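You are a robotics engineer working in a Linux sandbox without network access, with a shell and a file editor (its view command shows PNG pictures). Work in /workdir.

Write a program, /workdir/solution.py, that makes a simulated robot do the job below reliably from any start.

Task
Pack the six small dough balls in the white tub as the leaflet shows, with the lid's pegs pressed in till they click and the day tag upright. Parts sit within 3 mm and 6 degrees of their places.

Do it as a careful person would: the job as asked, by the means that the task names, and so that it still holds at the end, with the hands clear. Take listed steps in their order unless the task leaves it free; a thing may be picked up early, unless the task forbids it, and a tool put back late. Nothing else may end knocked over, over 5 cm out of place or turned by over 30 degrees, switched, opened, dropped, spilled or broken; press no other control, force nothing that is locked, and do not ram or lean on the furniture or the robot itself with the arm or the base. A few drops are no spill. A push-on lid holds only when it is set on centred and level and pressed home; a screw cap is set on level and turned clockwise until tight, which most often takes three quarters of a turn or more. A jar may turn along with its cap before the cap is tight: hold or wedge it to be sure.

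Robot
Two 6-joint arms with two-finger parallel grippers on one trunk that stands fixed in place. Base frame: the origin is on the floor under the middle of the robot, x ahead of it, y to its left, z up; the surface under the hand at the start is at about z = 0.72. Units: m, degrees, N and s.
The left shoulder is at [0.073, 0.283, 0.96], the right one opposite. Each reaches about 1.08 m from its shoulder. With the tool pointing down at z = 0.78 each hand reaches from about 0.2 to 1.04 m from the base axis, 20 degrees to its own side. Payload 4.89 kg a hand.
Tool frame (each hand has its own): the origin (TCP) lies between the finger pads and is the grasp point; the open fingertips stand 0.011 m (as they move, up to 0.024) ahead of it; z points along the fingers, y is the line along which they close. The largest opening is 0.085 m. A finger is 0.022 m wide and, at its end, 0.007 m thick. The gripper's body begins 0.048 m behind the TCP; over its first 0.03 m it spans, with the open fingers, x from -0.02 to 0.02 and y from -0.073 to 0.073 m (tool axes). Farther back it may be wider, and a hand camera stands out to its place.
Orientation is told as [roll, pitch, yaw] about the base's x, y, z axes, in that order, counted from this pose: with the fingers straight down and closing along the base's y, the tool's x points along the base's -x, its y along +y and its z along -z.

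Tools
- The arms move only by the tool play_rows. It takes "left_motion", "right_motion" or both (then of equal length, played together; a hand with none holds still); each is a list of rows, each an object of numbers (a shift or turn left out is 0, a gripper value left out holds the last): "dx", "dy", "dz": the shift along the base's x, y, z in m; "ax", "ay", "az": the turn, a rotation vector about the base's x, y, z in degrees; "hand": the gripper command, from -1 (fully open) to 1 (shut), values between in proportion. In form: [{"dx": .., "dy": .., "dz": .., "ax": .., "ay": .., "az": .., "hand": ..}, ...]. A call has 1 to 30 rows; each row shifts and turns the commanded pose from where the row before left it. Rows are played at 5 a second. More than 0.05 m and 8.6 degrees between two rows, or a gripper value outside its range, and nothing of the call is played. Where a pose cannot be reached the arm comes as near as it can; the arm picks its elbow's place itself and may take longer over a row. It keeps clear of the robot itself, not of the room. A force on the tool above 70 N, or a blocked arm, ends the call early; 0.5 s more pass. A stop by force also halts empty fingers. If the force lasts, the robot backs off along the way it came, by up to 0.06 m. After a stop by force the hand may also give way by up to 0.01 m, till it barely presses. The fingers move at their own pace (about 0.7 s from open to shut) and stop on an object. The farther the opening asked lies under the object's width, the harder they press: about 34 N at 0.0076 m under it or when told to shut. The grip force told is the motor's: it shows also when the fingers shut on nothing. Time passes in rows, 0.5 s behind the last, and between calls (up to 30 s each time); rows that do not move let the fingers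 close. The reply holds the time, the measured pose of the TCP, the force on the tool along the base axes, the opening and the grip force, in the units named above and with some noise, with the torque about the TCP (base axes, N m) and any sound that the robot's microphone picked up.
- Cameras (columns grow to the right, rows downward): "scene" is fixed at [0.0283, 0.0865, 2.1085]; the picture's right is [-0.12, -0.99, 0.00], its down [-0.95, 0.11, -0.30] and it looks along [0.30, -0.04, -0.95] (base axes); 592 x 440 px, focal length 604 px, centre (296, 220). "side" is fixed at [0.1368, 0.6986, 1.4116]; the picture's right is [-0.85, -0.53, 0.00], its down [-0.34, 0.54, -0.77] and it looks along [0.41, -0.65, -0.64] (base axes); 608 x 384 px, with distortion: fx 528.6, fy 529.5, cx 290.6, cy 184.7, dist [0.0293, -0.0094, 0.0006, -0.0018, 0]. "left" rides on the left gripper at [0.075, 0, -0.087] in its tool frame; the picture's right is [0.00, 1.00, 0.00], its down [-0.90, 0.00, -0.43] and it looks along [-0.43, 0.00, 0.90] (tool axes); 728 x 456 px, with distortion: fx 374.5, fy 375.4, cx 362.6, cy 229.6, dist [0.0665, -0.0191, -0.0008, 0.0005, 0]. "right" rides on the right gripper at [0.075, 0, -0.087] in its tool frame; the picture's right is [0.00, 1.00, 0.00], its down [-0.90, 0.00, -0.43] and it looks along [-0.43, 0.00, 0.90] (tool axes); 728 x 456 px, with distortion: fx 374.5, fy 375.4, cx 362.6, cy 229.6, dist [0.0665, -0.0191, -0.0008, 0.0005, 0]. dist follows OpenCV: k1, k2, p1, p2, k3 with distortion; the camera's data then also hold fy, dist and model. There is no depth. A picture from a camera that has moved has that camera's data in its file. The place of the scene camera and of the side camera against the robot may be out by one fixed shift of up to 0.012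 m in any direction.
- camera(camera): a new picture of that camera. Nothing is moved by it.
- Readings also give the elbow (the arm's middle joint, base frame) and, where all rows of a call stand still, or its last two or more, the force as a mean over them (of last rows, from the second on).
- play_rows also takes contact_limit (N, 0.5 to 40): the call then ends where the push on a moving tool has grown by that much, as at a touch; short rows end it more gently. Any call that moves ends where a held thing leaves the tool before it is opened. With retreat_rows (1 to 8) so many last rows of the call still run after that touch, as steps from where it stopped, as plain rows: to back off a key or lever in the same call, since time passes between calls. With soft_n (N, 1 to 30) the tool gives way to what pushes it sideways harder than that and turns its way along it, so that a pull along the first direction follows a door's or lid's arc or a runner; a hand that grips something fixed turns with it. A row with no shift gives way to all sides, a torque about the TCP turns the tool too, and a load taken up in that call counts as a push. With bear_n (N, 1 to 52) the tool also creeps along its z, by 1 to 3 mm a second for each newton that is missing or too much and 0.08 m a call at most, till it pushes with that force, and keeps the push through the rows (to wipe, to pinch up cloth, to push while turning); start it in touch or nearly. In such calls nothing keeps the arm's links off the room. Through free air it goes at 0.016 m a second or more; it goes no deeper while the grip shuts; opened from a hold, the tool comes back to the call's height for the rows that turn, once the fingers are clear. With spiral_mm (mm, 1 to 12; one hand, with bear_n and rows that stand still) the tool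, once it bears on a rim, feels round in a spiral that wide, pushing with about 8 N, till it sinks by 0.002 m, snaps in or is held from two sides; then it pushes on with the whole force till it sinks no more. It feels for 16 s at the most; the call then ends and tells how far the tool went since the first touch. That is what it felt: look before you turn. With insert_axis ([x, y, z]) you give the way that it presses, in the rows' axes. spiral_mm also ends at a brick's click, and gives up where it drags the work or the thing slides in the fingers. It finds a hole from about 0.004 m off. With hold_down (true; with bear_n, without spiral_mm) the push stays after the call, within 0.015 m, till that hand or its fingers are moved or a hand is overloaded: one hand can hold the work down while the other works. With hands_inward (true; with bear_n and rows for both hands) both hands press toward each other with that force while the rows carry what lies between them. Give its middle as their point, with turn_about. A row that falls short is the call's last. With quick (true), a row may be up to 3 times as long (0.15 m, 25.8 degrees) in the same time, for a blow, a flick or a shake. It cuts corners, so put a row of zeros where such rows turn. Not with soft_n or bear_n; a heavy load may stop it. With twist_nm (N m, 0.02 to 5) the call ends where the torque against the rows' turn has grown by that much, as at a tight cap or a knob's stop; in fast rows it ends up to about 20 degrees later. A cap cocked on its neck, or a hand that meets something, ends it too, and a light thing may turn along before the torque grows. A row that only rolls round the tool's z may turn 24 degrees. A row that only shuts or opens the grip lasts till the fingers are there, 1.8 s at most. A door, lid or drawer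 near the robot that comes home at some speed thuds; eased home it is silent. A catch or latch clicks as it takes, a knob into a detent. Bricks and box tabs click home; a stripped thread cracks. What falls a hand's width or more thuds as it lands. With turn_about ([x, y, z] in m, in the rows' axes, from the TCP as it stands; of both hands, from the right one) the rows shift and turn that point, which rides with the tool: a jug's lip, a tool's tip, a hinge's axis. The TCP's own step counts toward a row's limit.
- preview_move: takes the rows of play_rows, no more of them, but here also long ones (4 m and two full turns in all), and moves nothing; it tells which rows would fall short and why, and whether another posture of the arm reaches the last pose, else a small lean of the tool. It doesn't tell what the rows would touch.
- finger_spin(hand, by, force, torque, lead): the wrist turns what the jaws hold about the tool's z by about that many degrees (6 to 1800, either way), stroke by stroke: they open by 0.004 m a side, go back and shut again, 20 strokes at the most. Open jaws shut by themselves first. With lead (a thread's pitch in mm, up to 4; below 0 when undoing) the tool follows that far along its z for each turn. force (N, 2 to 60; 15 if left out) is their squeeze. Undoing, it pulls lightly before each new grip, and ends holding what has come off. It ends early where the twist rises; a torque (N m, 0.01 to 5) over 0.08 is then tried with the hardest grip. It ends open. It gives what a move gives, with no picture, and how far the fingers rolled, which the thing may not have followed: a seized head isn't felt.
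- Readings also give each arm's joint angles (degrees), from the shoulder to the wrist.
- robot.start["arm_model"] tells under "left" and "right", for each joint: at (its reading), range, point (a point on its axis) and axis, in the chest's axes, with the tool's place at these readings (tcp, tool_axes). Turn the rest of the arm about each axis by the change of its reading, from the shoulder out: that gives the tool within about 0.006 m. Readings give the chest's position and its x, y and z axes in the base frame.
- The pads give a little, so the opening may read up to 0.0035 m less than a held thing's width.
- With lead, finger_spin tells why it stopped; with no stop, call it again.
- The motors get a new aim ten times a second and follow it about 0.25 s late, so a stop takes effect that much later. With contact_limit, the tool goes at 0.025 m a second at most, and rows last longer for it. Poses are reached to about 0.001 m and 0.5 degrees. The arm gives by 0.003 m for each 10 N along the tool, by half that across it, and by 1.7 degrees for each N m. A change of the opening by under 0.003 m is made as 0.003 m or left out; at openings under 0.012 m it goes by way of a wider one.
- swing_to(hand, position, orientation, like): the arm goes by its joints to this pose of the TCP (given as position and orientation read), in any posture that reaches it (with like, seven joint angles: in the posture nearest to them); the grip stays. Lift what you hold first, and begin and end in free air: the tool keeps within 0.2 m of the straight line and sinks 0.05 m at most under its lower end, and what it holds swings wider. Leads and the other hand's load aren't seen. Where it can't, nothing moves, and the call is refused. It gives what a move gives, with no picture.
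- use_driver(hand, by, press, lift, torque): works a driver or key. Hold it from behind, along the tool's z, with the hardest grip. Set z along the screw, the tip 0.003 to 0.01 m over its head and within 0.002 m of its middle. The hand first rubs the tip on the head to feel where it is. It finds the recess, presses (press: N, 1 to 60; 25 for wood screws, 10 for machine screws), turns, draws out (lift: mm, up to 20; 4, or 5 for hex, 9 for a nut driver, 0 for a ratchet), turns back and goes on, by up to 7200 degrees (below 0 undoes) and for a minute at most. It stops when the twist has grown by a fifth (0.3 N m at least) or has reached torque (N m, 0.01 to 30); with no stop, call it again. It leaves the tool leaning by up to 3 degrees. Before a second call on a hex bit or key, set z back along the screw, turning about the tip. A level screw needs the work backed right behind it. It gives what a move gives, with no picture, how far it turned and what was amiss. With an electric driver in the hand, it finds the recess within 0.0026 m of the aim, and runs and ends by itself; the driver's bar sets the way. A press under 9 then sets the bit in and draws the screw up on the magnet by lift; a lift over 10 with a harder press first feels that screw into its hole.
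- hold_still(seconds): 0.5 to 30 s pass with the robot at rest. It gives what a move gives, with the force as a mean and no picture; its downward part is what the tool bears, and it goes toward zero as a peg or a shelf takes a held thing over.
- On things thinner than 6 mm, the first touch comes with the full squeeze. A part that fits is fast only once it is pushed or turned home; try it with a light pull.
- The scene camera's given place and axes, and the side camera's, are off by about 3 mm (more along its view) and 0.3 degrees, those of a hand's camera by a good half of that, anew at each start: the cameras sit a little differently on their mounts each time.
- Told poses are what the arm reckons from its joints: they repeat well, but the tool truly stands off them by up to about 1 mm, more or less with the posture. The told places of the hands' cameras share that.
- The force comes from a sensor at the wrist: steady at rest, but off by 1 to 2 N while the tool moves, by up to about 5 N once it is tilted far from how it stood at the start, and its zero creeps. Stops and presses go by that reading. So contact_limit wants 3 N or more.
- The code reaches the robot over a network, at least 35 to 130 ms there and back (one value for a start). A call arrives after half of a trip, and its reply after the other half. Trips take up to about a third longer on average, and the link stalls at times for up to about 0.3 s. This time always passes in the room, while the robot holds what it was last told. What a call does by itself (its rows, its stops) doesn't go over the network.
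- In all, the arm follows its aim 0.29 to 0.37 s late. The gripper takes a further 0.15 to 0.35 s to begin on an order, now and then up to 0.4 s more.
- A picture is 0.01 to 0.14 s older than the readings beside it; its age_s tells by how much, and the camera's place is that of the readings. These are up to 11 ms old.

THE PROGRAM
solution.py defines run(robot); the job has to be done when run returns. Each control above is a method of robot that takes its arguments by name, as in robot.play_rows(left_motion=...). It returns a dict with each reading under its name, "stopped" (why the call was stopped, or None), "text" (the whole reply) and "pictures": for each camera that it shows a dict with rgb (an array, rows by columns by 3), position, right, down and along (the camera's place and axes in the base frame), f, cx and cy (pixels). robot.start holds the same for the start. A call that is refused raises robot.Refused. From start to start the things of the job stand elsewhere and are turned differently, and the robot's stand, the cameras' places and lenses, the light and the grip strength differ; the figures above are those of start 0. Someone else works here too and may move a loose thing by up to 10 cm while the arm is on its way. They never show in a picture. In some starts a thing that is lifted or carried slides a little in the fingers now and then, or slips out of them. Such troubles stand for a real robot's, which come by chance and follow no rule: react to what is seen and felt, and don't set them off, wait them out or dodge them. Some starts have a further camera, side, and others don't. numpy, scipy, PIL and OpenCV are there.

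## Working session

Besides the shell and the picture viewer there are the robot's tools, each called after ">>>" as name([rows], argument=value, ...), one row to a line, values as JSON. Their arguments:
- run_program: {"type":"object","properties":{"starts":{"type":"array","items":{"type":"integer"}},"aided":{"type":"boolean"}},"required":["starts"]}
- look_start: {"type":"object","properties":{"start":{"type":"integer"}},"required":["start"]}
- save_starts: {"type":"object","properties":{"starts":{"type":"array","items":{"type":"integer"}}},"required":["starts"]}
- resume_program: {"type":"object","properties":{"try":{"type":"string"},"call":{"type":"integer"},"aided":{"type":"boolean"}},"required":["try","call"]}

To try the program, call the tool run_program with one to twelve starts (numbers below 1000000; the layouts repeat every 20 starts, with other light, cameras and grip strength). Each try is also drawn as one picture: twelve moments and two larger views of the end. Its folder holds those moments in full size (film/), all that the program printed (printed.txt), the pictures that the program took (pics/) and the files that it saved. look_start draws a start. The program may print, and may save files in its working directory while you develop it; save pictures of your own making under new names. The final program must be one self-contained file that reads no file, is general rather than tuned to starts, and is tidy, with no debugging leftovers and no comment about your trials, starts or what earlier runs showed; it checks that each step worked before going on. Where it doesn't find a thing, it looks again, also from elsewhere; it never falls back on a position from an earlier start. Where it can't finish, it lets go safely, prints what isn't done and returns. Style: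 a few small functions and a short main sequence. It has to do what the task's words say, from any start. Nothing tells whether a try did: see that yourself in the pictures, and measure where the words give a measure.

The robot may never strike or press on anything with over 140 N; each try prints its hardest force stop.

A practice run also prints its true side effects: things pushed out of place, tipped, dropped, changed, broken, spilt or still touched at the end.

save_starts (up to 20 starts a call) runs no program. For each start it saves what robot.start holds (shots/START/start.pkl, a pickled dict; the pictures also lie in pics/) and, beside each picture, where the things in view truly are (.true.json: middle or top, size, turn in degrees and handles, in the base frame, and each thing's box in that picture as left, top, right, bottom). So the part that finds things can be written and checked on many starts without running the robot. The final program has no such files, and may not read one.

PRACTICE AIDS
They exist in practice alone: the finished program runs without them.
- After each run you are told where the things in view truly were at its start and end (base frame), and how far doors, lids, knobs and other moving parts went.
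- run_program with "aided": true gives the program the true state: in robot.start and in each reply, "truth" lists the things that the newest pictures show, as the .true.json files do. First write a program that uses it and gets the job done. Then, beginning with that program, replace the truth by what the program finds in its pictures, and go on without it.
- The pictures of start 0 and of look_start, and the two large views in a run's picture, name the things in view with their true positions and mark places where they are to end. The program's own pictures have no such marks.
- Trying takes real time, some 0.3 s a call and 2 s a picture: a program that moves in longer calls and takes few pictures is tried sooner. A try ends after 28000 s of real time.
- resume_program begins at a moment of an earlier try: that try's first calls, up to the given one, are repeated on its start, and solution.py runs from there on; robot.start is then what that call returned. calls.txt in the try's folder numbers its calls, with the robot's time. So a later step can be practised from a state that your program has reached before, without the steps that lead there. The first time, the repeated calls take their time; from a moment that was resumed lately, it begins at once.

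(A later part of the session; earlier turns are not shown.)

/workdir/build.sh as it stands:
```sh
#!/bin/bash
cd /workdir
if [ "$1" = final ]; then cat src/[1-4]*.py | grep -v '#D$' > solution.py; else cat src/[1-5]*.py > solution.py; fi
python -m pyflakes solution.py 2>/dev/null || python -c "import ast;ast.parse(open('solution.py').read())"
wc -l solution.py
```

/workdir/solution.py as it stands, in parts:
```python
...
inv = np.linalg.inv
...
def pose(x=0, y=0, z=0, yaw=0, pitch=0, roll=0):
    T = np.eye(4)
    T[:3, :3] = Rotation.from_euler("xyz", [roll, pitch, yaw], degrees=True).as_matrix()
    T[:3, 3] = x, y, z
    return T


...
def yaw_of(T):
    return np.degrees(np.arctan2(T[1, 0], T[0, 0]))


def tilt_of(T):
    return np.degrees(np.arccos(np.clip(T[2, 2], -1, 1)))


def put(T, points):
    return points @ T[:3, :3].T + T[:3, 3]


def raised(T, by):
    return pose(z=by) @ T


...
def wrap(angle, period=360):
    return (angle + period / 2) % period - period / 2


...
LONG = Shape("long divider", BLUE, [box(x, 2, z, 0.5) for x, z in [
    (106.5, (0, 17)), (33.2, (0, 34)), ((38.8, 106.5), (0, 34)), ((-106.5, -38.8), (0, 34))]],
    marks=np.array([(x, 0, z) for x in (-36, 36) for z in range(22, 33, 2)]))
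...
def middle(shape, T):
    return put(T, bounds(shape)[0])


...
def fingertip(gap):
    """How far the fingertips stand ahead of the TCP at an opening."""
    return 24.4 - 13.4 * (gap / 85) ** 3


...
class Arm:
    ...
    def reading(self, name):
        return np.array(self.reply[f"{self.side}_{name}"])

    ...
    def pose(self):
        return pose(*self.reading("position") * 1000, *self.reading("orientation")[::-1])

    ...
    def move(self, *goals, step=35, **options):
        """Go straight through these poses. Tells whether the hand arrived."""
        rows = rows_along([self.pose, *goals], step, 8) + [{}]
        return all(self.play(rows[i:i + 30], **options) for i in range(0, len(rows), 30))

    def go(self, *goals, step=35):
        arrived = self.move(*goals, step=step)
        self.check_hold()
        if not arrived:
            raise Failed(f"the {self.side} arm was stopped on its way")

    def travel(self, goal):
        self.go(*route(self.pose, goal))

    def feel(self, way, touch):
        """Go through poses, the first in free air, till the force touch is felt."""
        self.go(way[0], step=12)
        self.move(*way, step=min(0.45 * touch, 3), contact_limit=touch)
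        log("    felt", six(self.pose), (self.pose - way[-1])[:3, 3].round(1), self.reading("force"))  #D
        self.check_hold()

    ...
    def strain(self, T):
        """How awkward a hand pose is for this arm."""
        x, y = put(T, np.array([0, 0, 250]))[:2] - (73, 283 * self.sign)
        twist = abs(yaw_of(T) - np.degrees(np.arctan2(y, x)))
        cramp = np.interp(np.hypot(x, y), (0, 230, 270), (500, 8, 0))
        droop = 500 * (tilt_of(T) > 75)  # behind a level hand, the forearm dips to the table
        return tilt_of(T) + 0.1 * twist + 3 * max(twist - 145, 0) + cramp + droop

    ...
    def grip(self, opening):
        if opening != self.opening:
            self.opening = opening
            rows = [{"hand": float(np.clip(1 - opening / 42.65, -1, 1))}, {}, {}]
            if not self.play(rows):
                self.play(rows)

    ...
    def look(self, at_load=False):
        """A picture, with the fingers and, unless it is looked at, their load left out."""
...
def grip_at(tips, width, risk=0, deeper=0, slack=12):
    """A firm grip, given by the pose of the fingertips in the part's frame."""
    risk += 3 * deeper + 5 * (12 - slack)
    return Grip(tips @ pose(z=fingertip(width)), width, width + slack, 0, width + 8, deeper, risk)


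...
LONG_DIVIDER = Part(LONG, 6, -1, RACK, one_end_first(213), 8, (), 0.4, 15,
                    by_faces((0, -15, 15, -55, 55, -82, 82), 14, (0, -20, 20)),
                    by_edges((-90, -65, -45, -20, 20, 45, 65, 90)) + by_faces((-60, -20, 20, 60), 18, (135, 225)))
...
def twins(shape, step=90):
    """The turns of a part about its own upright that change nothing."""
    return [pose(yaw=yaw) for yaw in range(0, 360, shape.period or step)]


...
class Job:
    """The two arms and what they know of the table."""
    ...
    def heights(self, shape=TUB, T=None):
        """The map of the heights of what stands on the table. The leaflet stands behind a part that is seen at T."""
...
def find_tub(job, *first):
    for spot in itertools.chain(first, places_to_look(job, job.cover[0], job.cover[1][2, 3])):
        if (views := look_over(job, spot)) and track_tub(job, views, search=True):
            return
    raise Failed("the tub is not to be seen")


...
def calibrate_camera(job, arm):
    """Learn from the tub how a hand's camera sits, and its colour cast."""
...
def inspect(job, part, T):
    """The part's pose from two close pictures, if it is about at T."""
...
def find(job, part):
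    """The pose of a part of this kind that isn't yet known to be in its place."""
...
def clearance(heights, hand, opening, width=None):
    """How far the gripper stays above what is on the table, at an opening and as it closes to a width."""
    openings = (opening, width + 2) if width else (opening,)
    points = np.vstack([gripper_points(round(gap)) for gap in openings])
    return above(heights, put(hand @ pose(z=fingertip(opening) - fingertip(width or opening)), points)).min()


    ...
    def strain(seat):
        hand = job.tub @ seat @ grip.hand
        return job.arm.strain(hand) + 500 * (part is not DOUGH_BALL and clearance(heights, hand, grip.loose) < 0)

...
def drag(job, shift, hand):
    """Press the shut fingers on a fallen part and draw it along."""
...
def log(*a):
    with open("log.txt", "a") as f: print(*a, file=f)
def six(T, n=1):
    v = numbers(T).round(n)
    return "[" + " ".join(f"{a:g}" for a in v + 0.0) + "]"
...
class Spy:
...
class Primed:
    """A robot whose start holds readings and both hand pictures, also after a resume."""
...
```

>>> resume_program(try="runs/041_start300", call=81, aided=true)

```text
start 300: the program ran to its end; ended at 275 s after 70 calls; force stops 1, the hardest at 70 N; side effects: none; picture: runs/042_start300/film.png
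truly, at the start (base frame, m): white dough tub middle [0.534, -0.037, 0.746], turned -93.0 degrees; long divider middle [0.393, -0.035, 0.743], turned -91.0 degrees; short divider middle [0.357, -0.034, 0.743], turned -91.0 degrees; short divider middle [0.321, -0.034, 0.743], turned -91.0 degrees; small dough ball middle [0.374, 0.264, 0.741], turned 86.0 degrees; small dough ball middle [0.369, 0.184, 0.741], turned 136.0 degrees; small dough ball middle [0.454, 0.258, 0.741], turned -174.0 degrees; small dough ball middle [0.449, 0.178, 0.741], turned -124.0 degrees; small dough ball middle [0.534, 0.253, 0.741], turned -74.0 degrees; small dough ball middle [0.528, 0.173, 0.741], turned -24.0 degrees; blue tub lid middle [0.48, -0.286, 0.736], turned -2.0 degrees; yellow day tag middle [0.286, -0.299, 0.748], turned -86.0 degrees; red locking peg middle [0.279, -0.202, 0.741], turned 94.0 degrees; red locking peg middle [0.282, -0.245, 0.741], turned 94.0 degrees; oiled steel tray middle [0.451, 0.218, 0.724], turned -94.0 degrees; leaflet middle [0.783, -0.092, 0.841], turned -87.0 degrees
truly, at the end (base frame, m): white dough tub middle [0.534, -0.037, 0.746], turned -93.0 degrees; long divider middle [0.511, -0.036, 0.726], turned -96.0 degrees; short divider middle [0.357, -0.034, 0.743], turned -91.0 degrees; short divider middle [0.321, -0.034, 0.743], turned -91.0 degrees; small dough ball middle [0.374, 0.264, 0.741], turned 86.0 degrees; small dough ball middle [0.369, 0.184, 0.741], turned 136.0 degrees; small dough ball middle [0.454, 0.258, 0.741], turned -174.0 degrees; small dough ball middle [0.449, 0.178, 0.741], turned -124.0 degrees; small dough ball middle [0.534, 0.253, 0.741], turned -74.0 degrees; small dough ball middle [0.528, 0.173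, 0.741], turned -24.0 degrees; blue tub lid middle [0.48, -0.286, 0.736], turned -2.0 degrees; yellow day tag middle [0.286, -0.299, 0.748], turned -86.0 degrees; red locking peg middle [0.279, -0.202, 0.741], turned 94.0 degrees; red locking peg middle [0.282, -0.245, 0.741], turned 94.0 degrees; divider rack middle [0.357, -0.034, 0.729], turned -91.0 degrees; oiled steel tray middle [0.451, 0.218, 0.724], turned -94.0 degrees
truly, parts that move: brown takeaway box left back ear turns from 90 (shut) to 0 (open) degrees: 0 at the start, 0 to 0 on the way, 0 at the end; brown takeaway box left lid wing turns from 90 (shut) to 0 (open) degrees: 0 at the start, 0 to 0 on the way, 0 at the end; brown takeaway box lid flap turns from 90 (shut) to 0 (open) degrees: 0 at the start, 0 to 0 on the way, 0 at the end
```

```bash
cd /workdir && grep -v "ranked\|fallen" runs/042_start300/log.txt | cut -c1-170
```

```text
  tub [ -6.87 -39.55 -93.1 ] 0.92
calibrated right [0.95 -0.55 0.37 -0.04 0.08 0] [542.65 -38.21 720 -93.02 0 0] [1.   1.03 1.02] [0.9, 0.32, 0.95, 0.94, 0.28]
 SURVEY long divider [525. -41.]
  tub [ 0.12  0.01 -0.08] 0.95
  inspect long divider [496.2 -34.9 726.2 -96.1 0 -90] FREE 0.92 | true-seen [-0.1  0.8 -0.2] tilt 90
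TUB [542.7 -38.3 720 -93.1 0 0] rel [0 -29.6 6.2 93.1 0 0]
    ! right row 18 (right hand): the force on the tool changed by as mu [] [520.7 27.4 748.6 83.8 -0.2 0.2] [ 0.1 -0.6  0.2] 38.7
    felt [520.7 27.4 748.6 83.8 -0.2 0.2] [ 0.6 -0.5  5.9] [ 0.1 -0.6  0.2]
slant 0 clear -3.7 at [-0.4 -0.7 -1.1 -0.1 -0.2 0.2] [ 0.1 -0.6  0.2] [ 0.06 -0.01  0.02] 38.699999999999996
    ! right row 18 (right hand): the force on the tool changed by as mu [] [519.7 27.9 747 83.8 0 2.2] [-0.8  0.1  0.5] 38.7
    felt [519.7 27.9 747 83.8 0 2.2] [-0.9  0.1  4.9] [-0.8  0.1  0.5]
slant 2 clear -2.3 at [0 1.1 -2.1 -0.1 0 0.2] [-0.8  0.1  0.5] [ 0.   -0.12  0.01] 38.699999999999996
    ! right row 17 (right hand): the force on the tool changed by as mu [] [522.5 27.7 747.6 83.8 0 3.9] [0.4 0.3 0.5] 38.7
    felt [522.5 27.7 747.6 83.8 0 3.9] [ 1.4 -0.1  6.1] [0.4 0.3 0.5]
slant 4 clear -1.1 at [0.1 -0.9 -0.8 -0.1 0 -0.1] [0.4 0.3 0.5] [-0.06  0.03  0.04] 38.699999999999996
    ! right row 17 (right hand): the force on the tool changed by as mu [] [521.7 27.3 747 83.8 0.3 2.6] [-0.8 -0.8  0.3] 38.7
    felt [521.7 27.3 747 83.8 0.3 2.6] [ 0.8 -0.5  5.2] [-0.8 -0.8  0.3]
slant 3 clear -1.3 at [-0.4 -0.6 -1.7 -0.1 0.3 -0.4] [-0.8 -0.8  0.3] [ 0.08 -0.11  0.01] 38.699999999999996
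    ! right row 1 (right hand): the force on the tool passed its limit  [] [523.8 27.3 751.4 83.8 0.3 2.5] [ 0.5 -0.7  2. ] 0.0
closed 0.0 28.7 [ 0.4 -1.1  1.8]
up 0.0 [-0.2 -0.4 -0.7]
up 0.0 [-0.6 -0.2 -0.9]
```

```bash
cd /workdir && python - <<'E'
import cv2,numpy as np,glob,os
fs=sorted(glob.glob('/workdir/runs/042_start300/pics/*_right.png'),key=lambda f:int(os.path.basename(f).split('_')[0]))[-7:-1]
a=[cv2.resize(cv2.imread(f)[::-1,::-1][60:290,200:530],None,fx=1.8,fy=1.8,interpolation=cv2.INTER_CUBIC) for f in fs]
cv2.imwrite('/workdir/pics/a.png',np.vstack([np.hstack(a[:3]),np.hstack(a[3:])]))
E
```

```text
(no output)
```

View /workdir/pics/a.png

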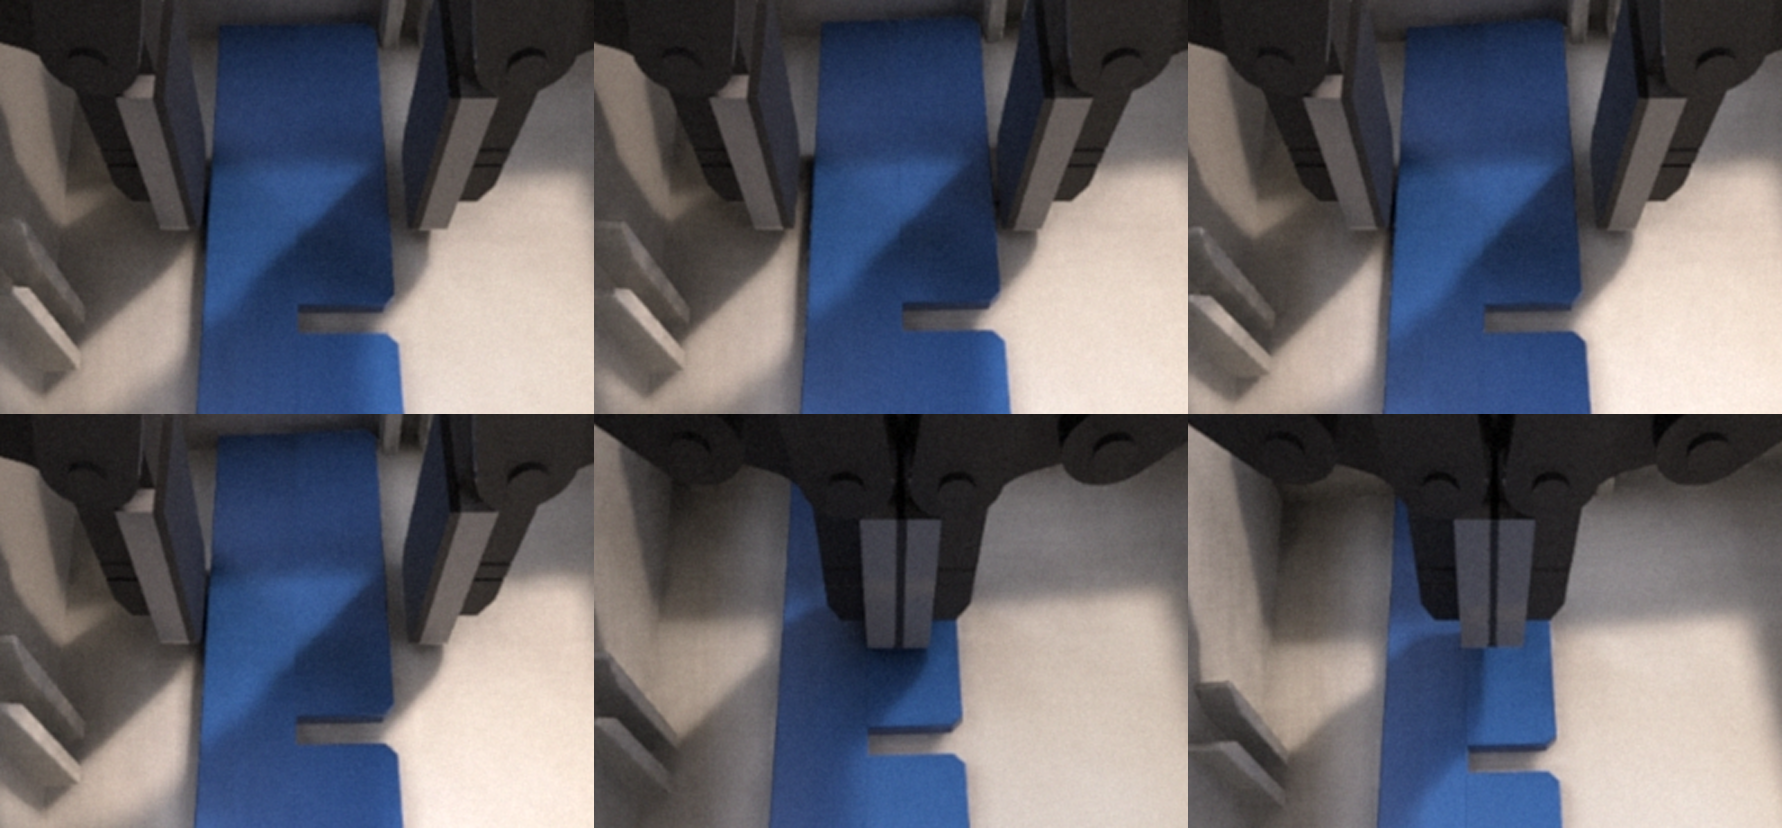

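```bash
cd /workdir && ./build.sh; cat >> solution.py <<'E'

def run(robot):
    job = Job(Spy(Primed(robot)))
    find_tub(job); calibrate_camera(job, job.arm); arm = job.arm
    T = find(job, LONG_DIVIDER); part = LONG_DIVIDER
    def rel(T): log("TUB", six(job.tub), "rel", put(inv(job.tub), middle(LONG, T)).round(1), round(wrap(yaw_of(T) - yaw_of(job.tub), 180), 1))
    rel(T)
    hand = pose(*middle(LONG, T), yaw_of(job.tub)) @ pose(0, 0, fingertip(0), 90)
    shift = pose(*job.tub[:3, 1] * 11)
    T = inspect(job, part, drag(job, shift, hand) @ T); rel(T)
    H = job.heights()
    def best(slant, dy, slack=5):
        sin = abs(np.sin(np.radians(slant))); out = []
        for sg, x, spin, tw in itertools.product((1, -1), (-65, 65), (0, 180), twins(LONG)):
            g = grip_at(pose(x, 0, 17 + sg * dy, 0, 0, -90) @ pose(0, 0, 0, spin), 34, 0, 6, slack)
            P = T @ tw
            if tilt_of(P @ g.hand) < 50 and arm.strain(P @ g.hand) < 60: out.append((clearance(H, P @ g.hand, g.wide, g.width), g, P))
        return max(out, key=lambda o: o[0])
    for slack, dy in ((12, 0), (5, 1.5), (5, 0)):
        c, g, P = best(0, dy, slack); hand = P @ g.hand
        arm.travel(hand @ pose(z=60)); arm.grip(g.wide)
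        arm.feel([hand @ pose(z=22), hand @ pose(z=-7)], 5)
        log("slack", slack, dy, "clear", round(c, 1), "at", six(inv(hand) @ arm.pose), put(inv(job.tub), arm.pose[:3, 3]).round(1), arm.reading("force"), arm.reading("moment"), arm.gap); arm.look()
        if (slack, dy) != (5, 0): arm.go(hand @ pose(z=60))
    arm.grip(0); log("closed", arm.gap, arm.reading("grip_force"), arm.reading("force")); arm.look()
    arm.move(raised(arm.pose, 10), step=3); log("up", arm.gap, arm.reading("force")); arm.look()
    arm.move(raised(arm.pose, 60), step=8); log("up", arm.gap, arm.reading("force")); arm.look()
E
```

```text
1602 solution.py
```

>>> resume_program(try="runs/041_start300", call=81, aided=true)

```text
start 300: the program ran to its end; ended at 286 s after 74 calls; force stops 0; side effects: none; picture: runs/043_start300/film.png
truly, at the start (base frame, m): white dough tub middle [0.534, -0.037, 0.746], turned -93.0 degrees; long divider middle [0.393, -0.035, 0.743], turned -91.0 degrees; short divider middle [0.357, -0.034, 0.743], turned -91.0 degrees; short divider middle [0.321, -0.034, 0.743], turned -91.0 degrees; small dough ball middle [0.374, 0.264, 0.741], turned 86.0 degrees; small dough ball middle [0.369, 0.184, 0.741], turned 136.0 degrees; small dough ball middle [0.454, 0.258, 0.741], turned -174.0 degrees; small dough ball middle [0.449, 0.178, 0.741], turned -124.0 degrees; small dough ball middle [0.534, 0.253, 0.741], turned -74.0 degrees; small dough ball middle [0.528, 0.173, 0.741], turned -24.0 degrees; blue tub lid middle [0.48, -0.286, 0.736], turned -2.0 degrees; yellow day tag middle [0.286, -0.299, 0.748], turned -86.0 degrees; red locking peg middle [0.279, -0.202, 0.741], turned 94.0 degrees; red locking peg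 middle [0.282, -0.245, 0.741], turned 94.0 degrees; oiled steel tray middle [0.451, 0.218, 0.724], turned -94.0 degrees; leaflet middle [0.783, -0.092, 0.841], turned -87.0 degrees
truly, at the end (base frame, m): white dough tub middle [0.534, -0.037, 0.746], turned -93.0 degrees; long divider middle [0.513, -0.036, 0.726], turned -96.0 degrees; short divider middle [0.357, -0.034, 0.743], turned -91.0 degrees; short divider middle [0.321, -0.034, 0.743], turned -91.0 degrees; small dough ball middle [0.374, 0.264, 0.741], turned 86.0 degrees; small dough ball middle [0.369, 0.184, 0.741], turned 136.0 degrees; small dough ball middle [0.454, 0.258, 0.741], turned -174.0 degrees; small dough ball middle [0.449, 0.178, 0.741], turned -124.0 degrees; small dough ball middle [0.534, 0.253, 0.741], turned -74.0 degrees; small dough ball middle [0.528, 0.173, 0.741], turned -24.0 degrees; blue tub lid middle [0.48, -0.286, 0.736], turned -2.0 degrees; yellow day tag middle [0.286, -0.299, 0.748], turned -86.0 degrees; red locking peg middle [0.279, -0.202, 0.741], turned 94.0 degrees; red locking peg middle [0.282, -0.245, 0.741], turned 94.0 degrees; divider rack middle [0.357, -0.034, 0.729], turned -91.0 degrees; oiled steel tray middle [0.451, 0.218, 0.724], turned -94.0 degrees
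truly, parts that move: brown takeaway box left back ear turns from 90 (shut) to 0 (open) degrees: 0 at the start, 0 to 0 on the way, 0 at the end; brown takeaway box back wall turns from 90 (shut) to 0 (open) degrees: -0 at the start, -0 to -0 on the way, -0 at the end; brown takeaway box left lid wing turns from 90 (shut) to 0 (open) degrees: 0 at the start, 0 to 0 on the way, 0 at the end
```

```bash
cd /workdir && grep -v "ranked\|fallen\|felt\|changed by" runs/043_start300/log.txt | cut -c1-170
```

```text
  tub [ -6.96 -39.46 -93.09] 0.89
calibrated right [0.73 -0.45 0.43 -0.07 0.15 -0.01] [542.79 -38.22 720 -92.98 0 0] [1.   1.03 1.03] [0.89, 0.32, 0.98, 0.97, 0.29]
 SURVEY long divider [525. -40.]
  tub [ 0.16 -0.28  0.01] 0.94
  inspect long divider [496.1 -34.9 726.3 -96.1 0 -90] FREE 0.9 | true-seen [-0.   0.7 -0.3] tilt 90
TUB [542.5 -38.4 720 -93 0 0] rel [ -0.2 -29.5   6.3] -3.1
  dragged [11 -0.6 0 0 0 0] [523.5 -37.2 751.2 -3 0.1 0.2] [-3.  -0.5  4.6]
  tub [ 0.09  0.06 -0.  ] 0.92
  inspect long divider [496.3 -35 726.5 -96.1 0 -90] FREE 0.89 | true-seen [-0.2  0.8 -0.5] tilt 90
TUB [542.6 -38.5 720 -93 0 0] rel [ -0.2 -29.4   6.5] -3.1
slack 12 0 clear -3.8 at [0 0 -0.4 -0.1 0.1 0.2] [-65.1 -25.9  29.6] [ 0.5 -0.1 -0.1] [0.01 0.05 0.01] 46.0
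slack 5 1.5 clear -2.7 at [0.1 -0.1 -2.2 -0.1 0.1 0] [-65.1 -24.3  27.8] [ 0.3 -0.3 -0.6] [ 0.03 -0.01  0.02] 38.699999999999996
slack 5 0 clear -2.9 at [0.5 0.3 -1.1 0.2 -0.1 0.4] [-65.6 -26.2  28.9] [ 0.3  0.2 -0.1] [-0.05  0.    0.02] 38.699999999999996
closed 0.0 25.9 [ 2.7 -1.1  5.2]
    ! right row 3 (right hand): the held thing left the tool; the comma [] [519.8 28.2 755.5 84.1 -0.2 0.1] [-0.5  0.3 -0.5] 0.0
up 0.0 [-0.5  0.3 -0.5]
up 0.0 [-0.2 -0.3 -0.3]
```

```bash
cd /workdir; ls; ls runs | tail -20; diff -q solution.py dev/final_a.py; wc -l dev/final_a.py
```

```text
build.sh
dev
lg.sh
lg2.sh
lg3.sh
pics
prac.sh
runs
shots
show.py
show2.py
solution.py
src
start0
037_start227
037_start231
037_start233
037_start236
037_start238
038_start204
039_start204
040_start204
041_start300
041_start301
041_start302
041_start303
041_start304
041_start305
041_start306
041_start307
041_start308
041_start309
042_start300
043_start300
Files solution.py and dev/final_a.py differ
1472 dev/final_a.py
```

```bash
cd /workdir; cp solution.py dev/exp_043.py; cp dev/final_a.py solution.py; cat solution.py | sed -n 1,520p
```

```text
"""Pack the dough tub as its leaflet shows: dividers, balls, lid, pegs, day tag.

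Lengths are in mm and angles in degrees; a pose is a 4 x 4 matrix in the base frame.
A hand's frame has its origin at the TCP, the fingers along -z, closing along y, and
the camera on its -x side. A part's frame has its origin under its middle, x along it.
"""
import contextlib
import functools
import itertools
from collections import namedtuple

import cv2
import numpy as np
from scipy.ndimage import map_coordinates
from scipy.optimize import least_squares
from scipy.spatial import KDTree
from scipy.spatial.transform import Rotation

TABLE = 720.0
WORK_AREA = 510  # things farther from the tub belong to other jobs
ROUNDS = 14  # how often a part is seen to before giving up
ROLLS_BACK = 15  # the tilt from which a free ball rolls upright by itself
X, Y, Z, YAW, PITCH, ROLL = range(6)
inv = np.linalg.inv
norm = np.linalg.norm


class Failed(Exception):
    """A step could not be done."""


# ---------------------------------------------------------------- geometry

def pose(x=0, y=0, z=0, yaw=0, pitch=0, roll=0):
    T = np.eye(4)
    T[:3, :3] = Rotation.from_euler("xyz", [roll, pitch, yaw], degrees=True).as_matrix()
    T[:3, 3] = x, y, z
    return T


def numbers(T):
    """x, y, z, yaw, pitch and roll of a pose."""
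    return np.r_[T[:3, 3], Rotation.from_matrix(T[:3, :3]).as_euler("xyz", degrees=True)[::-1]]


def turn_of(T):
    return Rotation.from_matrix(T[:3, :3]).as_rotvec(degrees=True)


def yaw_of(T):
    return np.degrees(np.arctan2(T[1, 0], T[0, 0]))


def tilt_of(T):
    return np.degrees(np.arccos(np.clip(T[2, 2], -1, 1)))


def put(T, points):
    return points @ T[:3, :3].T + T[:3, 3]


def raised(T, by):
    return pose(z=by) @ T


def apart(A, B):
    """Level distance between two poses."""
    return norm(A[:2, 3] - B[:2, 3])


def wrap(angle, period=360):
    return (angle + period / 2) % period - period / 2


def above(heights, points):
    """How far points are above a map of heights, which has a cell a mm, for x from 0 and y from -900."""
    x, y = np.moveaxis(np.clip(points[..., :2].round() + (0, 900), 0, np.array(heights.shape) - 1).astype(int), -1, 0)
    return points[..., 2] - heights[x, y]


def in_sight(heights, eye, points):
    """Which points are not hidden from the eye by anything on a map of heights."""
    rays = eye - points
    rays = points[:, None] + np.arange(1.5, 56, 1.5)[:, None] * (rays / rays[:, 2:])[:, None]
    return (above(heights, rays) > 0).all(1)


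def box(x, y, z, bevel=0):
    """Corner points of a box; each side is a (from, to) pair or a half width."""
    sides = [s if isinstance(s, tuple) else (-s, s) for s in (x, y, z)]
    corners = np.array(list(itertools.product(*[(a + bevel, b - bevel) for a, b in sides])), float)
    ways = np.array([w for w in itertools.product((-1, 0, 1), repeat=3) if any(w)])
    return np.unique((corners[:, None] + bevel * ways / norm(ways, axis=1)[:, None]).reshape(-1, 3), axis=0)


def rings(*radius_height, x=0):
    """Points of a body that is round about an upright axis."""
    a = np.linspace(0, 2 * np.pi, 36, endpoint=False)
    return np.vstack([np.c_[x + r * np.cos(a), r * np.sin(a), np.full(36, z)] for r, z in radius_height])


# ---------------------------------------------------------------- the parts

# weights: the mix of red, green and blue in which the part stands out from what is round it.
# hue: its middle and spread. pale: whether glare takes the colour away.
Colour = namedtuple("Colour", "weights hue saturation pale")
WHITE = Colour((1 / 3, 1 / 3, 1 / 3), (0, 180), (0, 70), True)
CREAM = Colour((1, 0, -0.3), (23, 12), (30, 175), True)
BLUE = Colour((-1, 0, 1), (108, 14), (95, 255), False)
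RED = Colour((1, -1, 0), (164, 25), (85, 255), False)
YELLOW = Colour((0, 1, -1), (26, 7), (120, 255), False)

# solids and holes: convex sets of points. period: the turn after which it looks the same.
# marks: points (notches, print) that lack its colour and so tell which way is up.
# sunk: the height up to which a socket hides it.
Shape = namedtuple("Shape", "name colour solids holes period marks sunk", defaults=((), 180, None, -1))
POCKET_Y, HOLE_X = -88.3, 124
POCKET = box(23.4, (POCKET_Y - 5.6, POCKET_Y + 5.6), (25, 25))
TUB = Shape("tub", WHITE, [box(111, 76, (52, 52)), box(136, 16, (52, 52)), POCKET],
            [rings((4.5, 52), x=x) for x in (-HOLE_X, HOLE_X)], 360)
LONG = Shape("long divider", BLUE, [box(x, 2, z, 0.5) for x, z in [
    (106.5, (0, 17)), (33.2, (0, 34)), ((38.8, 106.5), (0, 34)), ((-106.5, -38.8), (0, 34))]],
    marks=np.array([(x, 0, z) for x in (-36, 36) for z in range(22, 33, 2)]))
SHORT = Shape("short divider", BLUE, [box(x, 2, z, 0.5) for x, z in [
    (71.5, (17, 34)), ((2.6, 71.5), (0, 34)), ((-71.5, -2.6), (0, 34))]],
    marks=np.array([(0, 0, z) for z in range(2, 13, 2)]))
BALL = Shape("dough ball", CREAM, [rings((10, 0), (19, 3.3), (22, 6), (24.3, 9.3), (25.6, 12.7), (26, 16), (25.6, 19.5),
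                                         (24.3, 23), (22, 26), (17, 30), (10, 32.8), (0, 34))],
             period=0, marks=np.empty((0, 3)))
LID = Shape("lid", BLUE, [box(111, 76, (7, 11), 1), box(136, 16, (7, 11)), box(35, 8, (11, 32), 1),
                          box(106, 71, (0, 7), 1)])
PEG = Shape("peg", RED, [rings((8.8, 17.3), (8.8, 30.5), (7.8, 31.5)), rings((2.5, 0), (3.9, 1.5), (3.9, 17.3))],
            period=0)
TAG = Shape("day tag", YELLOW, [box(20, 2, (0, 46), 0.7)],
            marks=np.array([(x, 0, z) for x in range(-15, 16, 2) for z in range(28, 37, 2)]))


def bounds(shape):
    """The middle and the size of the box round a part."""
    points = np.vstack(shape.solids)
    return (points.min(0) + points.max(0)) / 2, np.ptp(points, axis=0)


def middle(shape, T):
    return put(T, bounds(shape)[0])


def bottom(shape, T):
    return put(T, np.vstack(shape.solids))[:, 2].min()


def scatter(shape, count):
    """So many points in each solid of a part."""
    random = np.random.default_rng(0)
    corners = [solid[random.integers(len(solid), size=(2, count))] for solid in shape.solids]
    return np.vstack([a + (b - a) * random.random((count, 1)) for a, b in corners])


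def on_its_face(shape, T):
    """The pose, tipped about the part's middle onto the face that is nearest to being down."""
    up, centre, turn = T[2, :3], pose(*bounds(shape)[0]), pose()
    share = abs(up) if shape.period else np.r_[[norm(up[:2])] * 2, abs(up[2])]
    turn[:3, :3] = Rotation.align_vectors(up, up * (share == share.max()))[0].as_matrix()
    return T @ centre @ turn @ inv(centre)


def fingertip(gap):
    """How far the fingertips stand ahead of the TCP at an opening."""
    return 24.4 - 13.4 * (gap / 85) ** 3


def gripper(gap):
    """The fingers and their links as convex solids in the hand's frame."""
    tip, h = -fingertip(gap), gap / 2
    solids = [box(11, (h, h + 7), (tip, tip + 38)), box(8, (h, h + 13), (tip + 6, tip + 38)),
              np.vstack([box(15, (h, h + 14), (tip + 39, tip + 39)),
                         box(12, (h + 32, h + 32), (tip + 44, tip + 44)), box(20, (6, 73), (60, 70))])]
    return solids + [s * (1, -1, 1) for s in solids]


@functools.cache
def gripper_points(gap):
    """Points along the edges of the fingers, the gripper's body and its camera."""
    solids = gripper(gap) + [box(40, 40, (80, 250)), box((-100, -40), 22, (75, 110))]
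    return np.vstack([np.linspace(a, b, int(norm(a - b) / 3) + 2) for solid in solids
                      for a, b in itertools.combinations(solid, 2) if (a != b).sum() < 3 or len(solid) > 8])


# ---------------------------------------------------------------- seeing

def hull(flat):
    return cv2.convexHull(flat.astype(np.float32), returnPoints=False).ravel()


def camera_pose(picture):
    T = np.eye(4)
    T[:3, :3] = Rotation.from_matrix(np.c_[picture["right"], picture["down"], picture["along"]]).as_matrix()
    T[:3, 3] = np.array(picture["position"]) * 1000
    return T


class View:
    """A picture and its camera. fix corrects the camera's told pose, gains its colour cast.

    blind marks the pixels that are left out, own those of them that the camera's own hand covers.
    """

    def __init__(self, picture, fix=np.eye(4), gains=1):
        self.rgb = np.minimum(np.array(picture["rgb"], float, order="C") * gains, 255).round().astype(np.uint8)
        self.told = camera_pose(picture)
        self.T = self.told @ fix
        self.f = np.array([picture["f"], picture.get("fy", picture["f"])])
        self.centre = np.array([picture["cx"], picture["cy"]]) - 0.5
        self.dist = picture.get("dist", np.zeros(5))
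        self.blind = self.own = np.zeros(self.rgb.shape[:2], np.uint8)
        self.hsv = cv2.cvtColor(cv2.GaussianBlur(self.rgb, (0, 0), 0.7), cv2.COLOR_RGB2HSV).astype(int)
        self.images = {}
        self.heights = None

    def flat(self, points, T=None):
        """Where points would show without the lens, at unit focal length."""
        T = self.T if T is None else T
        local = (points - T[:3, 3]) @ T[:3, :3]
        return local[..., :2] / np.maximum(local[..., 2:], 1)

    def project(self, points, T=None):
        x, y = np.moveaxis(self.flat(points, T), -1, 0)
        k1, k2, p1, p2 = self.dist[:4]
        r2 = np.minimum(x * x + y * y, 2)
        gain = 1 + k1 * r2 + k2 * r2 * r2
        return np.stack([x * gain + 2 * p1 * x * y + p2 * (r2 + 2 * x * x),
                         y * gain + 2 * p2 * x * y + p1 * (r2 + 2 * y * y)], -1) * self.f + self.centre

    def hide(self, solids, T, margin=4):
        """Leave out the pixels that these solids cover."""
        mask = np.zeros_like(self.blind)
        for solid in solids:
            points = put(T, solid)
            points = points[hull(self.flat(points))]
            rim = np.linspace(points, np.roll(points, -1, 0), 8, axis=1).reshape(-1, 3)
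            cv2.fillPoly(mask, [self.project(rim).round().astype(np.int32)], 1)
        self.blind = self.blind | cv2.dilate(mask, np.ones((2 * margin + 1,) * 2, np.uint8))

    def at(self, image, pixels):
        index = np.clip(pixels.round(), 0, np.array(image.shape[1::-1]) - 1).astype(int)
        return image[index[..., 1], index[..., 0]]

    def shows(self, pixels):
        inside = ((pixels > 3) & (pixels < np.array(self.blind.shape[::-1]) - 4)).all(-1)
        return inside & (self.at(self.blind, pixels) == 0)

    def sees(self, points):
        """Which points are in the picture and not behind anything that is known to stand on the table."""
        seen = self.shows(self.project(points))
        return seen if self.heights is None else seen & in_sight(self.heights, self.T[:3, 3], points)

    def mix(self, colour):
        """A picture in which the colour is bright and edges keep their true places."""
        return self.rgb.astype(np.float32) @ np.float32(colour.weights)

    def mask(self, colour):
        """Which pixels have the colour, in light or shade."""
        hue, saturation, value = np.moveaxis(self.hsv, -1, 0)
        least = colour.saturation[0] * np.minimum((262 - value) / 25 if colour.pale else 1, 1)
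        return ((abs(wrap(hue - colour.hue[0], 180)) <= colour.hue[1]) & (value > 35)
                & (saturation >= least) & (saturation <= colour.saturation[1]))

    def image(self, colour, fine=False):
        """The mix (fine) or the mask (from 0 to 1), smoothed."""
        if (colour, fine) not in self.images:
            image = self.mix(colour) if fine else self.mask(colour).astype(np.float32)
            self.images[colour, fine] = cv2.GaussianBlur(image, (0, 0), 0.7)
        return self.images[colour, fine]

    def coloured(self, colour, pixels):
        return self.at(self.image(colour), pixels) > 0.5

    def lined(self, colour, points, ways):
        """From 0 to 1: whether points of an outline have the colour, or glare that may hide it, on their inner side."""
        depths = np.array((1.5, 3, 5, 10, 16, 24) if colour.pale else (1.5, 3, 5))
        pixels = self.project(points) - depths[:, None, None] * ways
        return np.maximum(self.coloured(colour, pixels), 0.7 * self.glare(colour, pixels)).max(0)

    def glare(self, colour, pixels):
        return colour.pale & (self.at(self.rgb, pixels).min(-1) > 235)


def outline(view, shape, T):
    """Points along the part's outline (own frame), their outward ways in the picture, and which show."""
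    points, ways, bodies = [], [], []
    for number, solid in enumerate([*shape.solids, *shape.holes]):
        flat = view.flat(put(T, solid)) * view.f
        corners = hull(flat)
        solid, flat = solid[corners], flat[corners]
        side = np.roll(flat, -1, 0) - flat
        length = np.maximum(norm(side, axis=1), 1e-6)
        way = np.c_[side[:, 1], -side[:, 0]] / length[:, None]
        ends = np.cumsum(length)
        steps = np.linspace(0, ends[-1], int(np.clip(ends[-1] / 2.5, 16, 600)), endpoint=False)
        i = np.searchsorted(ends, steps, side="right")
        share = ((ends[i] - steps) / length[i])[:, None]
        points.append(solid[i] * share + np.roll(solid, -1, 0)[i] * (1 - share))
        ways.append(way[i] if number < len(shape.solids) else -way[i])
        if number < len(shape.solids):
            bodies.append((way, (way * flat).sum(1)))
    outer = sum(len(p) for p in points[:len(bodies)])
    points, ways = np.vstack(points), np.vstack(ways)
    beside = view.flat(put(T, points)) * view.f + 1.5 * ways
    keep = ~np.any([(beside @ way.T < offset).all(1) for way, offset in bodies], axis=0)
    keep[outer:] = True
    keep &= points[:, 2] > shape.sunk
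    return points[keep], ways[keep], view.sees(put(T, points[keep]))


Edges = namedtuple("Edges", "points ways pixels weight offset")


def edges(view, shape, T, reach, fine):
    """The picture's edges within reach (pixels) of the part's outline; where there is none, the weight is 0."""
    points, ways, shown = outline(view, shape, T)
    points, ways = points[shown], ways[shown]
    pixels = view.project(put(T, points))
    steps = np.arange(-reach - 1.5, reach + 1.6, 0.5)
    lines = pixels[:, None] + steps[:, None] * ways[:, None]
    profile = map_coordinates(view.image(shape.colour, fine), [lines[..., 1], lines[..., 0]], order=1, mode="nearest")
    drop, steps = (profile[:, :-4] - profile[:, 4:]) * view.shows(lines)[:, 2:-2], steps[2:-2]
    k = np.clip((drop * (1 - 0.4 * (steps / reach) ** 2)).argmax(1), 1, len(steps) - 2)
    before, peak, after = (drop[np.arange(len(k)), k + d] for d in (-1, 0, 1))
    offset = steps[k] + np.clip(0.25 * (before - after) / np.minimum(before - 2 * peak + after, -1e-3), -0.5, 0.5)
    weight = np.minimum(peak / (0.1 * view.at(view.hsv, pixels)[:, 2] + 2 if fine else 0.6), 1)
    weight *= (weight > 0.3) & (peak >= np.maximum(before, after)) & (np.minimum(before, after) > 0)
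    return Edges(points, ways, pixels + offset[:, None] * ways, weight, offset)


def misfit(view, found, T, camera=None):
    return found.weight * ((view.project(put(T, found.points), camera) - found.pixels) * found.ways).sum(1)


def moved(T, free, by, frame=np.eye(4)):
    """T shifted and turned in the free directions of a frame that is given in T's own."""
    change = np.zeros(6)
    change[list(free)] = by
    return T @ frame @ pose(*change) @ inv(frame)


def fit(views, shape, T, free=None, reach=10, frame=np.eye(4)):
    """Lay the part's outline on the edges in the pictures."""
    free = free or ((X, Y, YAW) if shape.period else (X, Y))
    for r in [r for r in (24, 16, 12, 9, 6, 4, 2.5, 2) if r <= reach]:
        found = [edges(view, shape, T, r, r < 3 or shape.colour.pale) for view in views]

        def residuals(by):
            trial = moved(T, free, by, frame)
            return np.concatenate([misfit(v, f, trial) for v, f in zip(views, found)] + [0.1 * by] * 50)

        best = least_squares(residuals, np.zeros(len(free)), loss="cauchy", f_scale=r / 3, max_nfev=20)
        T = moved(T, free, best.x, frame)
    return T


def sides(view, shape, T):
    """For each side of the part that shows, from 0 to 1: how well it lies on edges with its colour inside."""
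    points, ways, shown = outline(view, shape, T)
    if shown.mean() < 0.25:
        return {}
    centre, values = put(T, shape.solids[0].mean(0)), {}
    slack = 1.2 + 0.6 * view.f[0] / norm(centre - view.T[:3, 3])
    found = [edges(view, shape, T, np.ceil(slack + 1), fine) for fine in (True, shape.colour is WHITE)]
    good = np.max([f.weight * (abs(f.offset) < slack) for f in found], 0)
    good = np.maximum(good * view.lined(shape.colour, put(T, points[shown]), ways[shown]),
                      0.45 * view.glare(shape.colour, found[0].pixels - 3 * ways[shown]))
    for side, axis in enumerate(np.delete(T[:3, :3].T, abs(T[2, :3]).argmax(), 0)):
        way = view.project(centre + axis) - view.project(centre)
        for sign in (1, -1):
            share = np.maximum(sign * ways @ way / norm(way), 0) ** 4
            if share[shown].sum() > max(1.5, 0.15 * share.sum()):
                values[side, sign] = np.average(good, weights=share[shown])
    return values


def filled(view, shape, T):
    """The share of the part's outline that has its colour inside."""
    points, ways, shown = outline(view, shape, T)
    return (view.lined(shape.colour, put(T, points[shown]), ways[shown]).sum() + 1) / (shown.sum() + 1)


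def score(views, shape, T):
    """From 0 to 1: how well the part matches the pictures, above all on its worst side. Each side counts in two."""
    seen, values = [found for view in views if (found := sides(view, shape, T))], []
    for side in (0, 1):
        ends = [sorted(found[side, sign] for found in seen if (side, sign) in found) for sign in (1, -1)]
        values += [np.mean(end[-2:]) for end in ends if end] or [0]
    value = (min(values) + np.mean(values)) / 2 * min(len(seen) / len(views[:2]), 1)
    share = np.median([filled(view, shape, T) for view in views])
    return value if shape.colour.pale else value * np.interp(share, (0.75, 0.88), (0.4, 1))


def likely_places(view, shape, rest, count):
    """Upright poses, at the height rest, where the part's plan stands out in the picture."""
    cell, places, size = 2.0, [], bounds(shape)[1]
    level = TABLE + rest + shape.solids[0][:, 2].mean()
    x, y = np.mgrid[130:960:cell, -600:600:cell]
    grid = np.stack([x, y, np.full(x.shape, level)], -1)
    pixels = view.project(grid).astype(np.float32)
    if shape.colour is WHITE:
        image = np.log(view.image(WHITE, fine=True) + 20)
        image = np.tanh(6 * (image - cv2.GaussianBlur(image, (0, 0), 3)))
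    else:
        image = view.image(shape.colour)
    image = cv2.remap(image * (1 - view.blind), pixels[..., 0], pixels[..., 1], cv2.INTER_LINEAR)
    radius = norm(size[:2]) / 2
    half = int(radius / cell) + 12
    best, yaws = np.full(image.shape, -1.0), np.zeros(image.shape)
    for yaw in np.arange(-180, 0, min(15, 300 / radius)) if shape.period else [0]:
        plan = np.zeros((2 * half + 1,) * 2, np.uint8)
        for solid in shape.solids:
            flat = put(pose(yaw=yaw), solid)[:, 1::-1] / cell + half
            cv2.fillConvexPoly(plan, (flat[hull(flat)] * 16).astype(np.int32), 1, shift=4)
        band = np.ones((5, 5), np.uint8)
        inner = plan - cv2.erode(plan, band)
        outer = cv2.dilate(plan, band, iterations=1 if shape.colour is WHITE else 3) - plan
        contrast = cv2.filter2D(image, -1, inner / inner.sum() - outer / outer.sum())
        yaws[contrast > best], best = yaw, np.maximum(contrast, best)
    while len(places) < count and best.max() > 0.2:
        i, j = np.unravel_index(best.argmax(), best.shape)
        places.append(pose(*grid[i, j, :2], TABLE + rest, yaws[i, j]))
        best[(abs(put(inv(places[-1]), grid)[..., :2]) < (max(22, (size[0] - size[1]) / 2), 22)).all(-1)] = 0
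    return places


def likely_poses(views, shape, spot, reach, count):
    """Poses within reach of a spot, lying any way, in which the part covers its colour in all the pictures."""
    random = np.random.default_rng(0)
    centre, size = bounds(shape)
    body, images = 0.94 * (scatter(shape, 30) - centre), []
    for view in views:
        mask = view.mask(shape.colour).astype(np.uint8)
        broad = np.ones((int(1.5 * np.median(size) * view.f[0] / (view.T[2, 3] - TABLE - 50)),) * 2, np.uint8)
        other = view.blind | cv2.dilate(cv2.erode(mask, broad), broad, iterations=2) & mask
        images.append(cv2.GaussianBlur((2.0 * mask - 1) * (1 - other), (0, 0), 1))

    def colour_at(points):
        pixels = [view.project(points) for view in views]
        return np.array([view.at(image, p) * view.shows(p) for view, image, p in zip(views, images, pixels)])

    def worth(trials, spread):
        turns = Rotation.from_euler("ZYX", trials[:, 3:], degrees=True).as_matrix()
        points = trials[:, None, :3] + body @ turns.transpose(0, 2, 1)
        rays = np.array([((view.T[:3, 3] - trials[:, :3])[:, None] @ turns)[:, 0] for view in views])
        area = abs(rays) @ (size.min() / size) * 300 ** 2 / norm(rays, axis=-1) ** 3
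        cover = colour_at(points).mean(-1)
        return (cover * (spread + area * (cover > 0))).mean(0) - 0.1 * np.maximum(TABLE - points[..., 2].min(1), 0)

    space = random.uniform((-reach, -reach, 0), (reach, reach, 90), (200000, 3)) + (*spot, TABLE)
    seen = colour_at(space)
    space = space[(seen.min(0) > -0.3) & (seen.sum(0) > 1.2) & (above(views[0].heights, space) > -5)]
    if not len(space):
        return []
    trials = np.c_[random.choice(space, 8000), random.uniform((-90, -30, -180), (90, 30, 180), (8000, 3))]
    for spread in np.geomspace(1, 0.1, 14):
        trials = trials[np.argsort(-worth(trials, spread))]
        niches = (trials[:, [X, Y, YAW, ROLL]] + (0, 0, 0, 45)) // (20, 20, 45, 90)
        best = trials[np.sort(np.unique(niches, axis=0, return_index=True)[1])[:int(count + 60 * spread)]]
        scale = spread * np.r_[[size.max() / 20 + 3] * 3, 6, 6, 25] * random.random((30, len(best), 1))
        trials = np.vstack([best, *(best + scale * random.normal(size=scale.shape))])
    return [pose(*b) @ pose(*-centre) for b in best[:count]]


def right_way_up(views, shape, T):
    """The pose, turned in the part's plane so that its marks lie where its colour is seen to be lacking."""
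    if shape.marks is None:
        return T

    def lacking(P):
        marks = put(P, shape.marks)
        return sum((view.sees(marks) & ~view.coloured(shape.colour, view.project(marks))).sum() for view in views)

    centre, size = bounds(shape)
    turns = range(0, 360, 90 if size[0] < size[2] else 180)
    return max((moved(T, [PITCH], [by], pose(*centre)) for by in turns), key=lambda P: lacking(P) + P[2, 2])


def calibrate(views, shape, T):
    """The hand camera's true seat (as a fix) and the part's pose, from views from several sides."""
    fix = np.eye(4)
    poses = [fit([view], shape, T, reach=16) for view in views]
    for _ in range(2):
        found = [edges(view, shape, P, 2.5, True) for view, P in zip(views, poses)]

        def residuals(by):
            fix, P = pose(*by[:6]), moved(T, (X, Y, YAW), by[6:])
            return np.concatenate([misfit(v, f, P, v.told @ fix) for v, f in zip(views, found)]
                                  + [by[:6] * (0.05, 0.05, 0.05, 0.5, 0.5, 0.5)] * 20)

        best = least_squares(residuals, np.zeros(9), loss="soft_l1", f_scale=0.4).x
        fix, T = pose(*best[:6]), moved(T, (X, Y, YAW), best[6:])
        for view in views:
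            view.T = view.told @ fix
        poses = [T] * len(views)
    return fix, T


def white_gains(views, T):
    """The gains that make the inside of the tub white."""
    floor = put(T, np.array(list(itertools.product(range(-100, 101, 5), range(-65, 66, 5), [4]))))
    colours = np.vstack([v.at(v.rgb, pixels[v.shows(pixels)]) for v in views for pixels in [v.project(floor)]])
    colours = colours[(colours.max(1) <= max(245, colours.max(1).min())) & (colours.min(1) > 0)]
    white = np.median(colours / colours.mean(1, keepdims=True), 0)
    return white.max() / white


# ---------------------------------------------------------------- moving

def rows_along(poses, step, turn):
    """Rows that lead straight from pose to pose."""
    path = poses[:1]
    for a, b in zip(map(numbers, poses), map(numbers, poses[1:])):
        count = int(max(norm(b[:3] - a[:3]) / step, abs(b[3:] - a[3:]).sum() / turn)) + 1
        path += [pose(*p) for p in np.linspace(a, b, count + 1)[1:]]
    return [dict(zip(("dx", "dy", "dz", "ax", "ay", "az"), np.r_[(Q - P)[:3, 3] / 1000, turn_of(Q @ inv(P))].tolist()))
```

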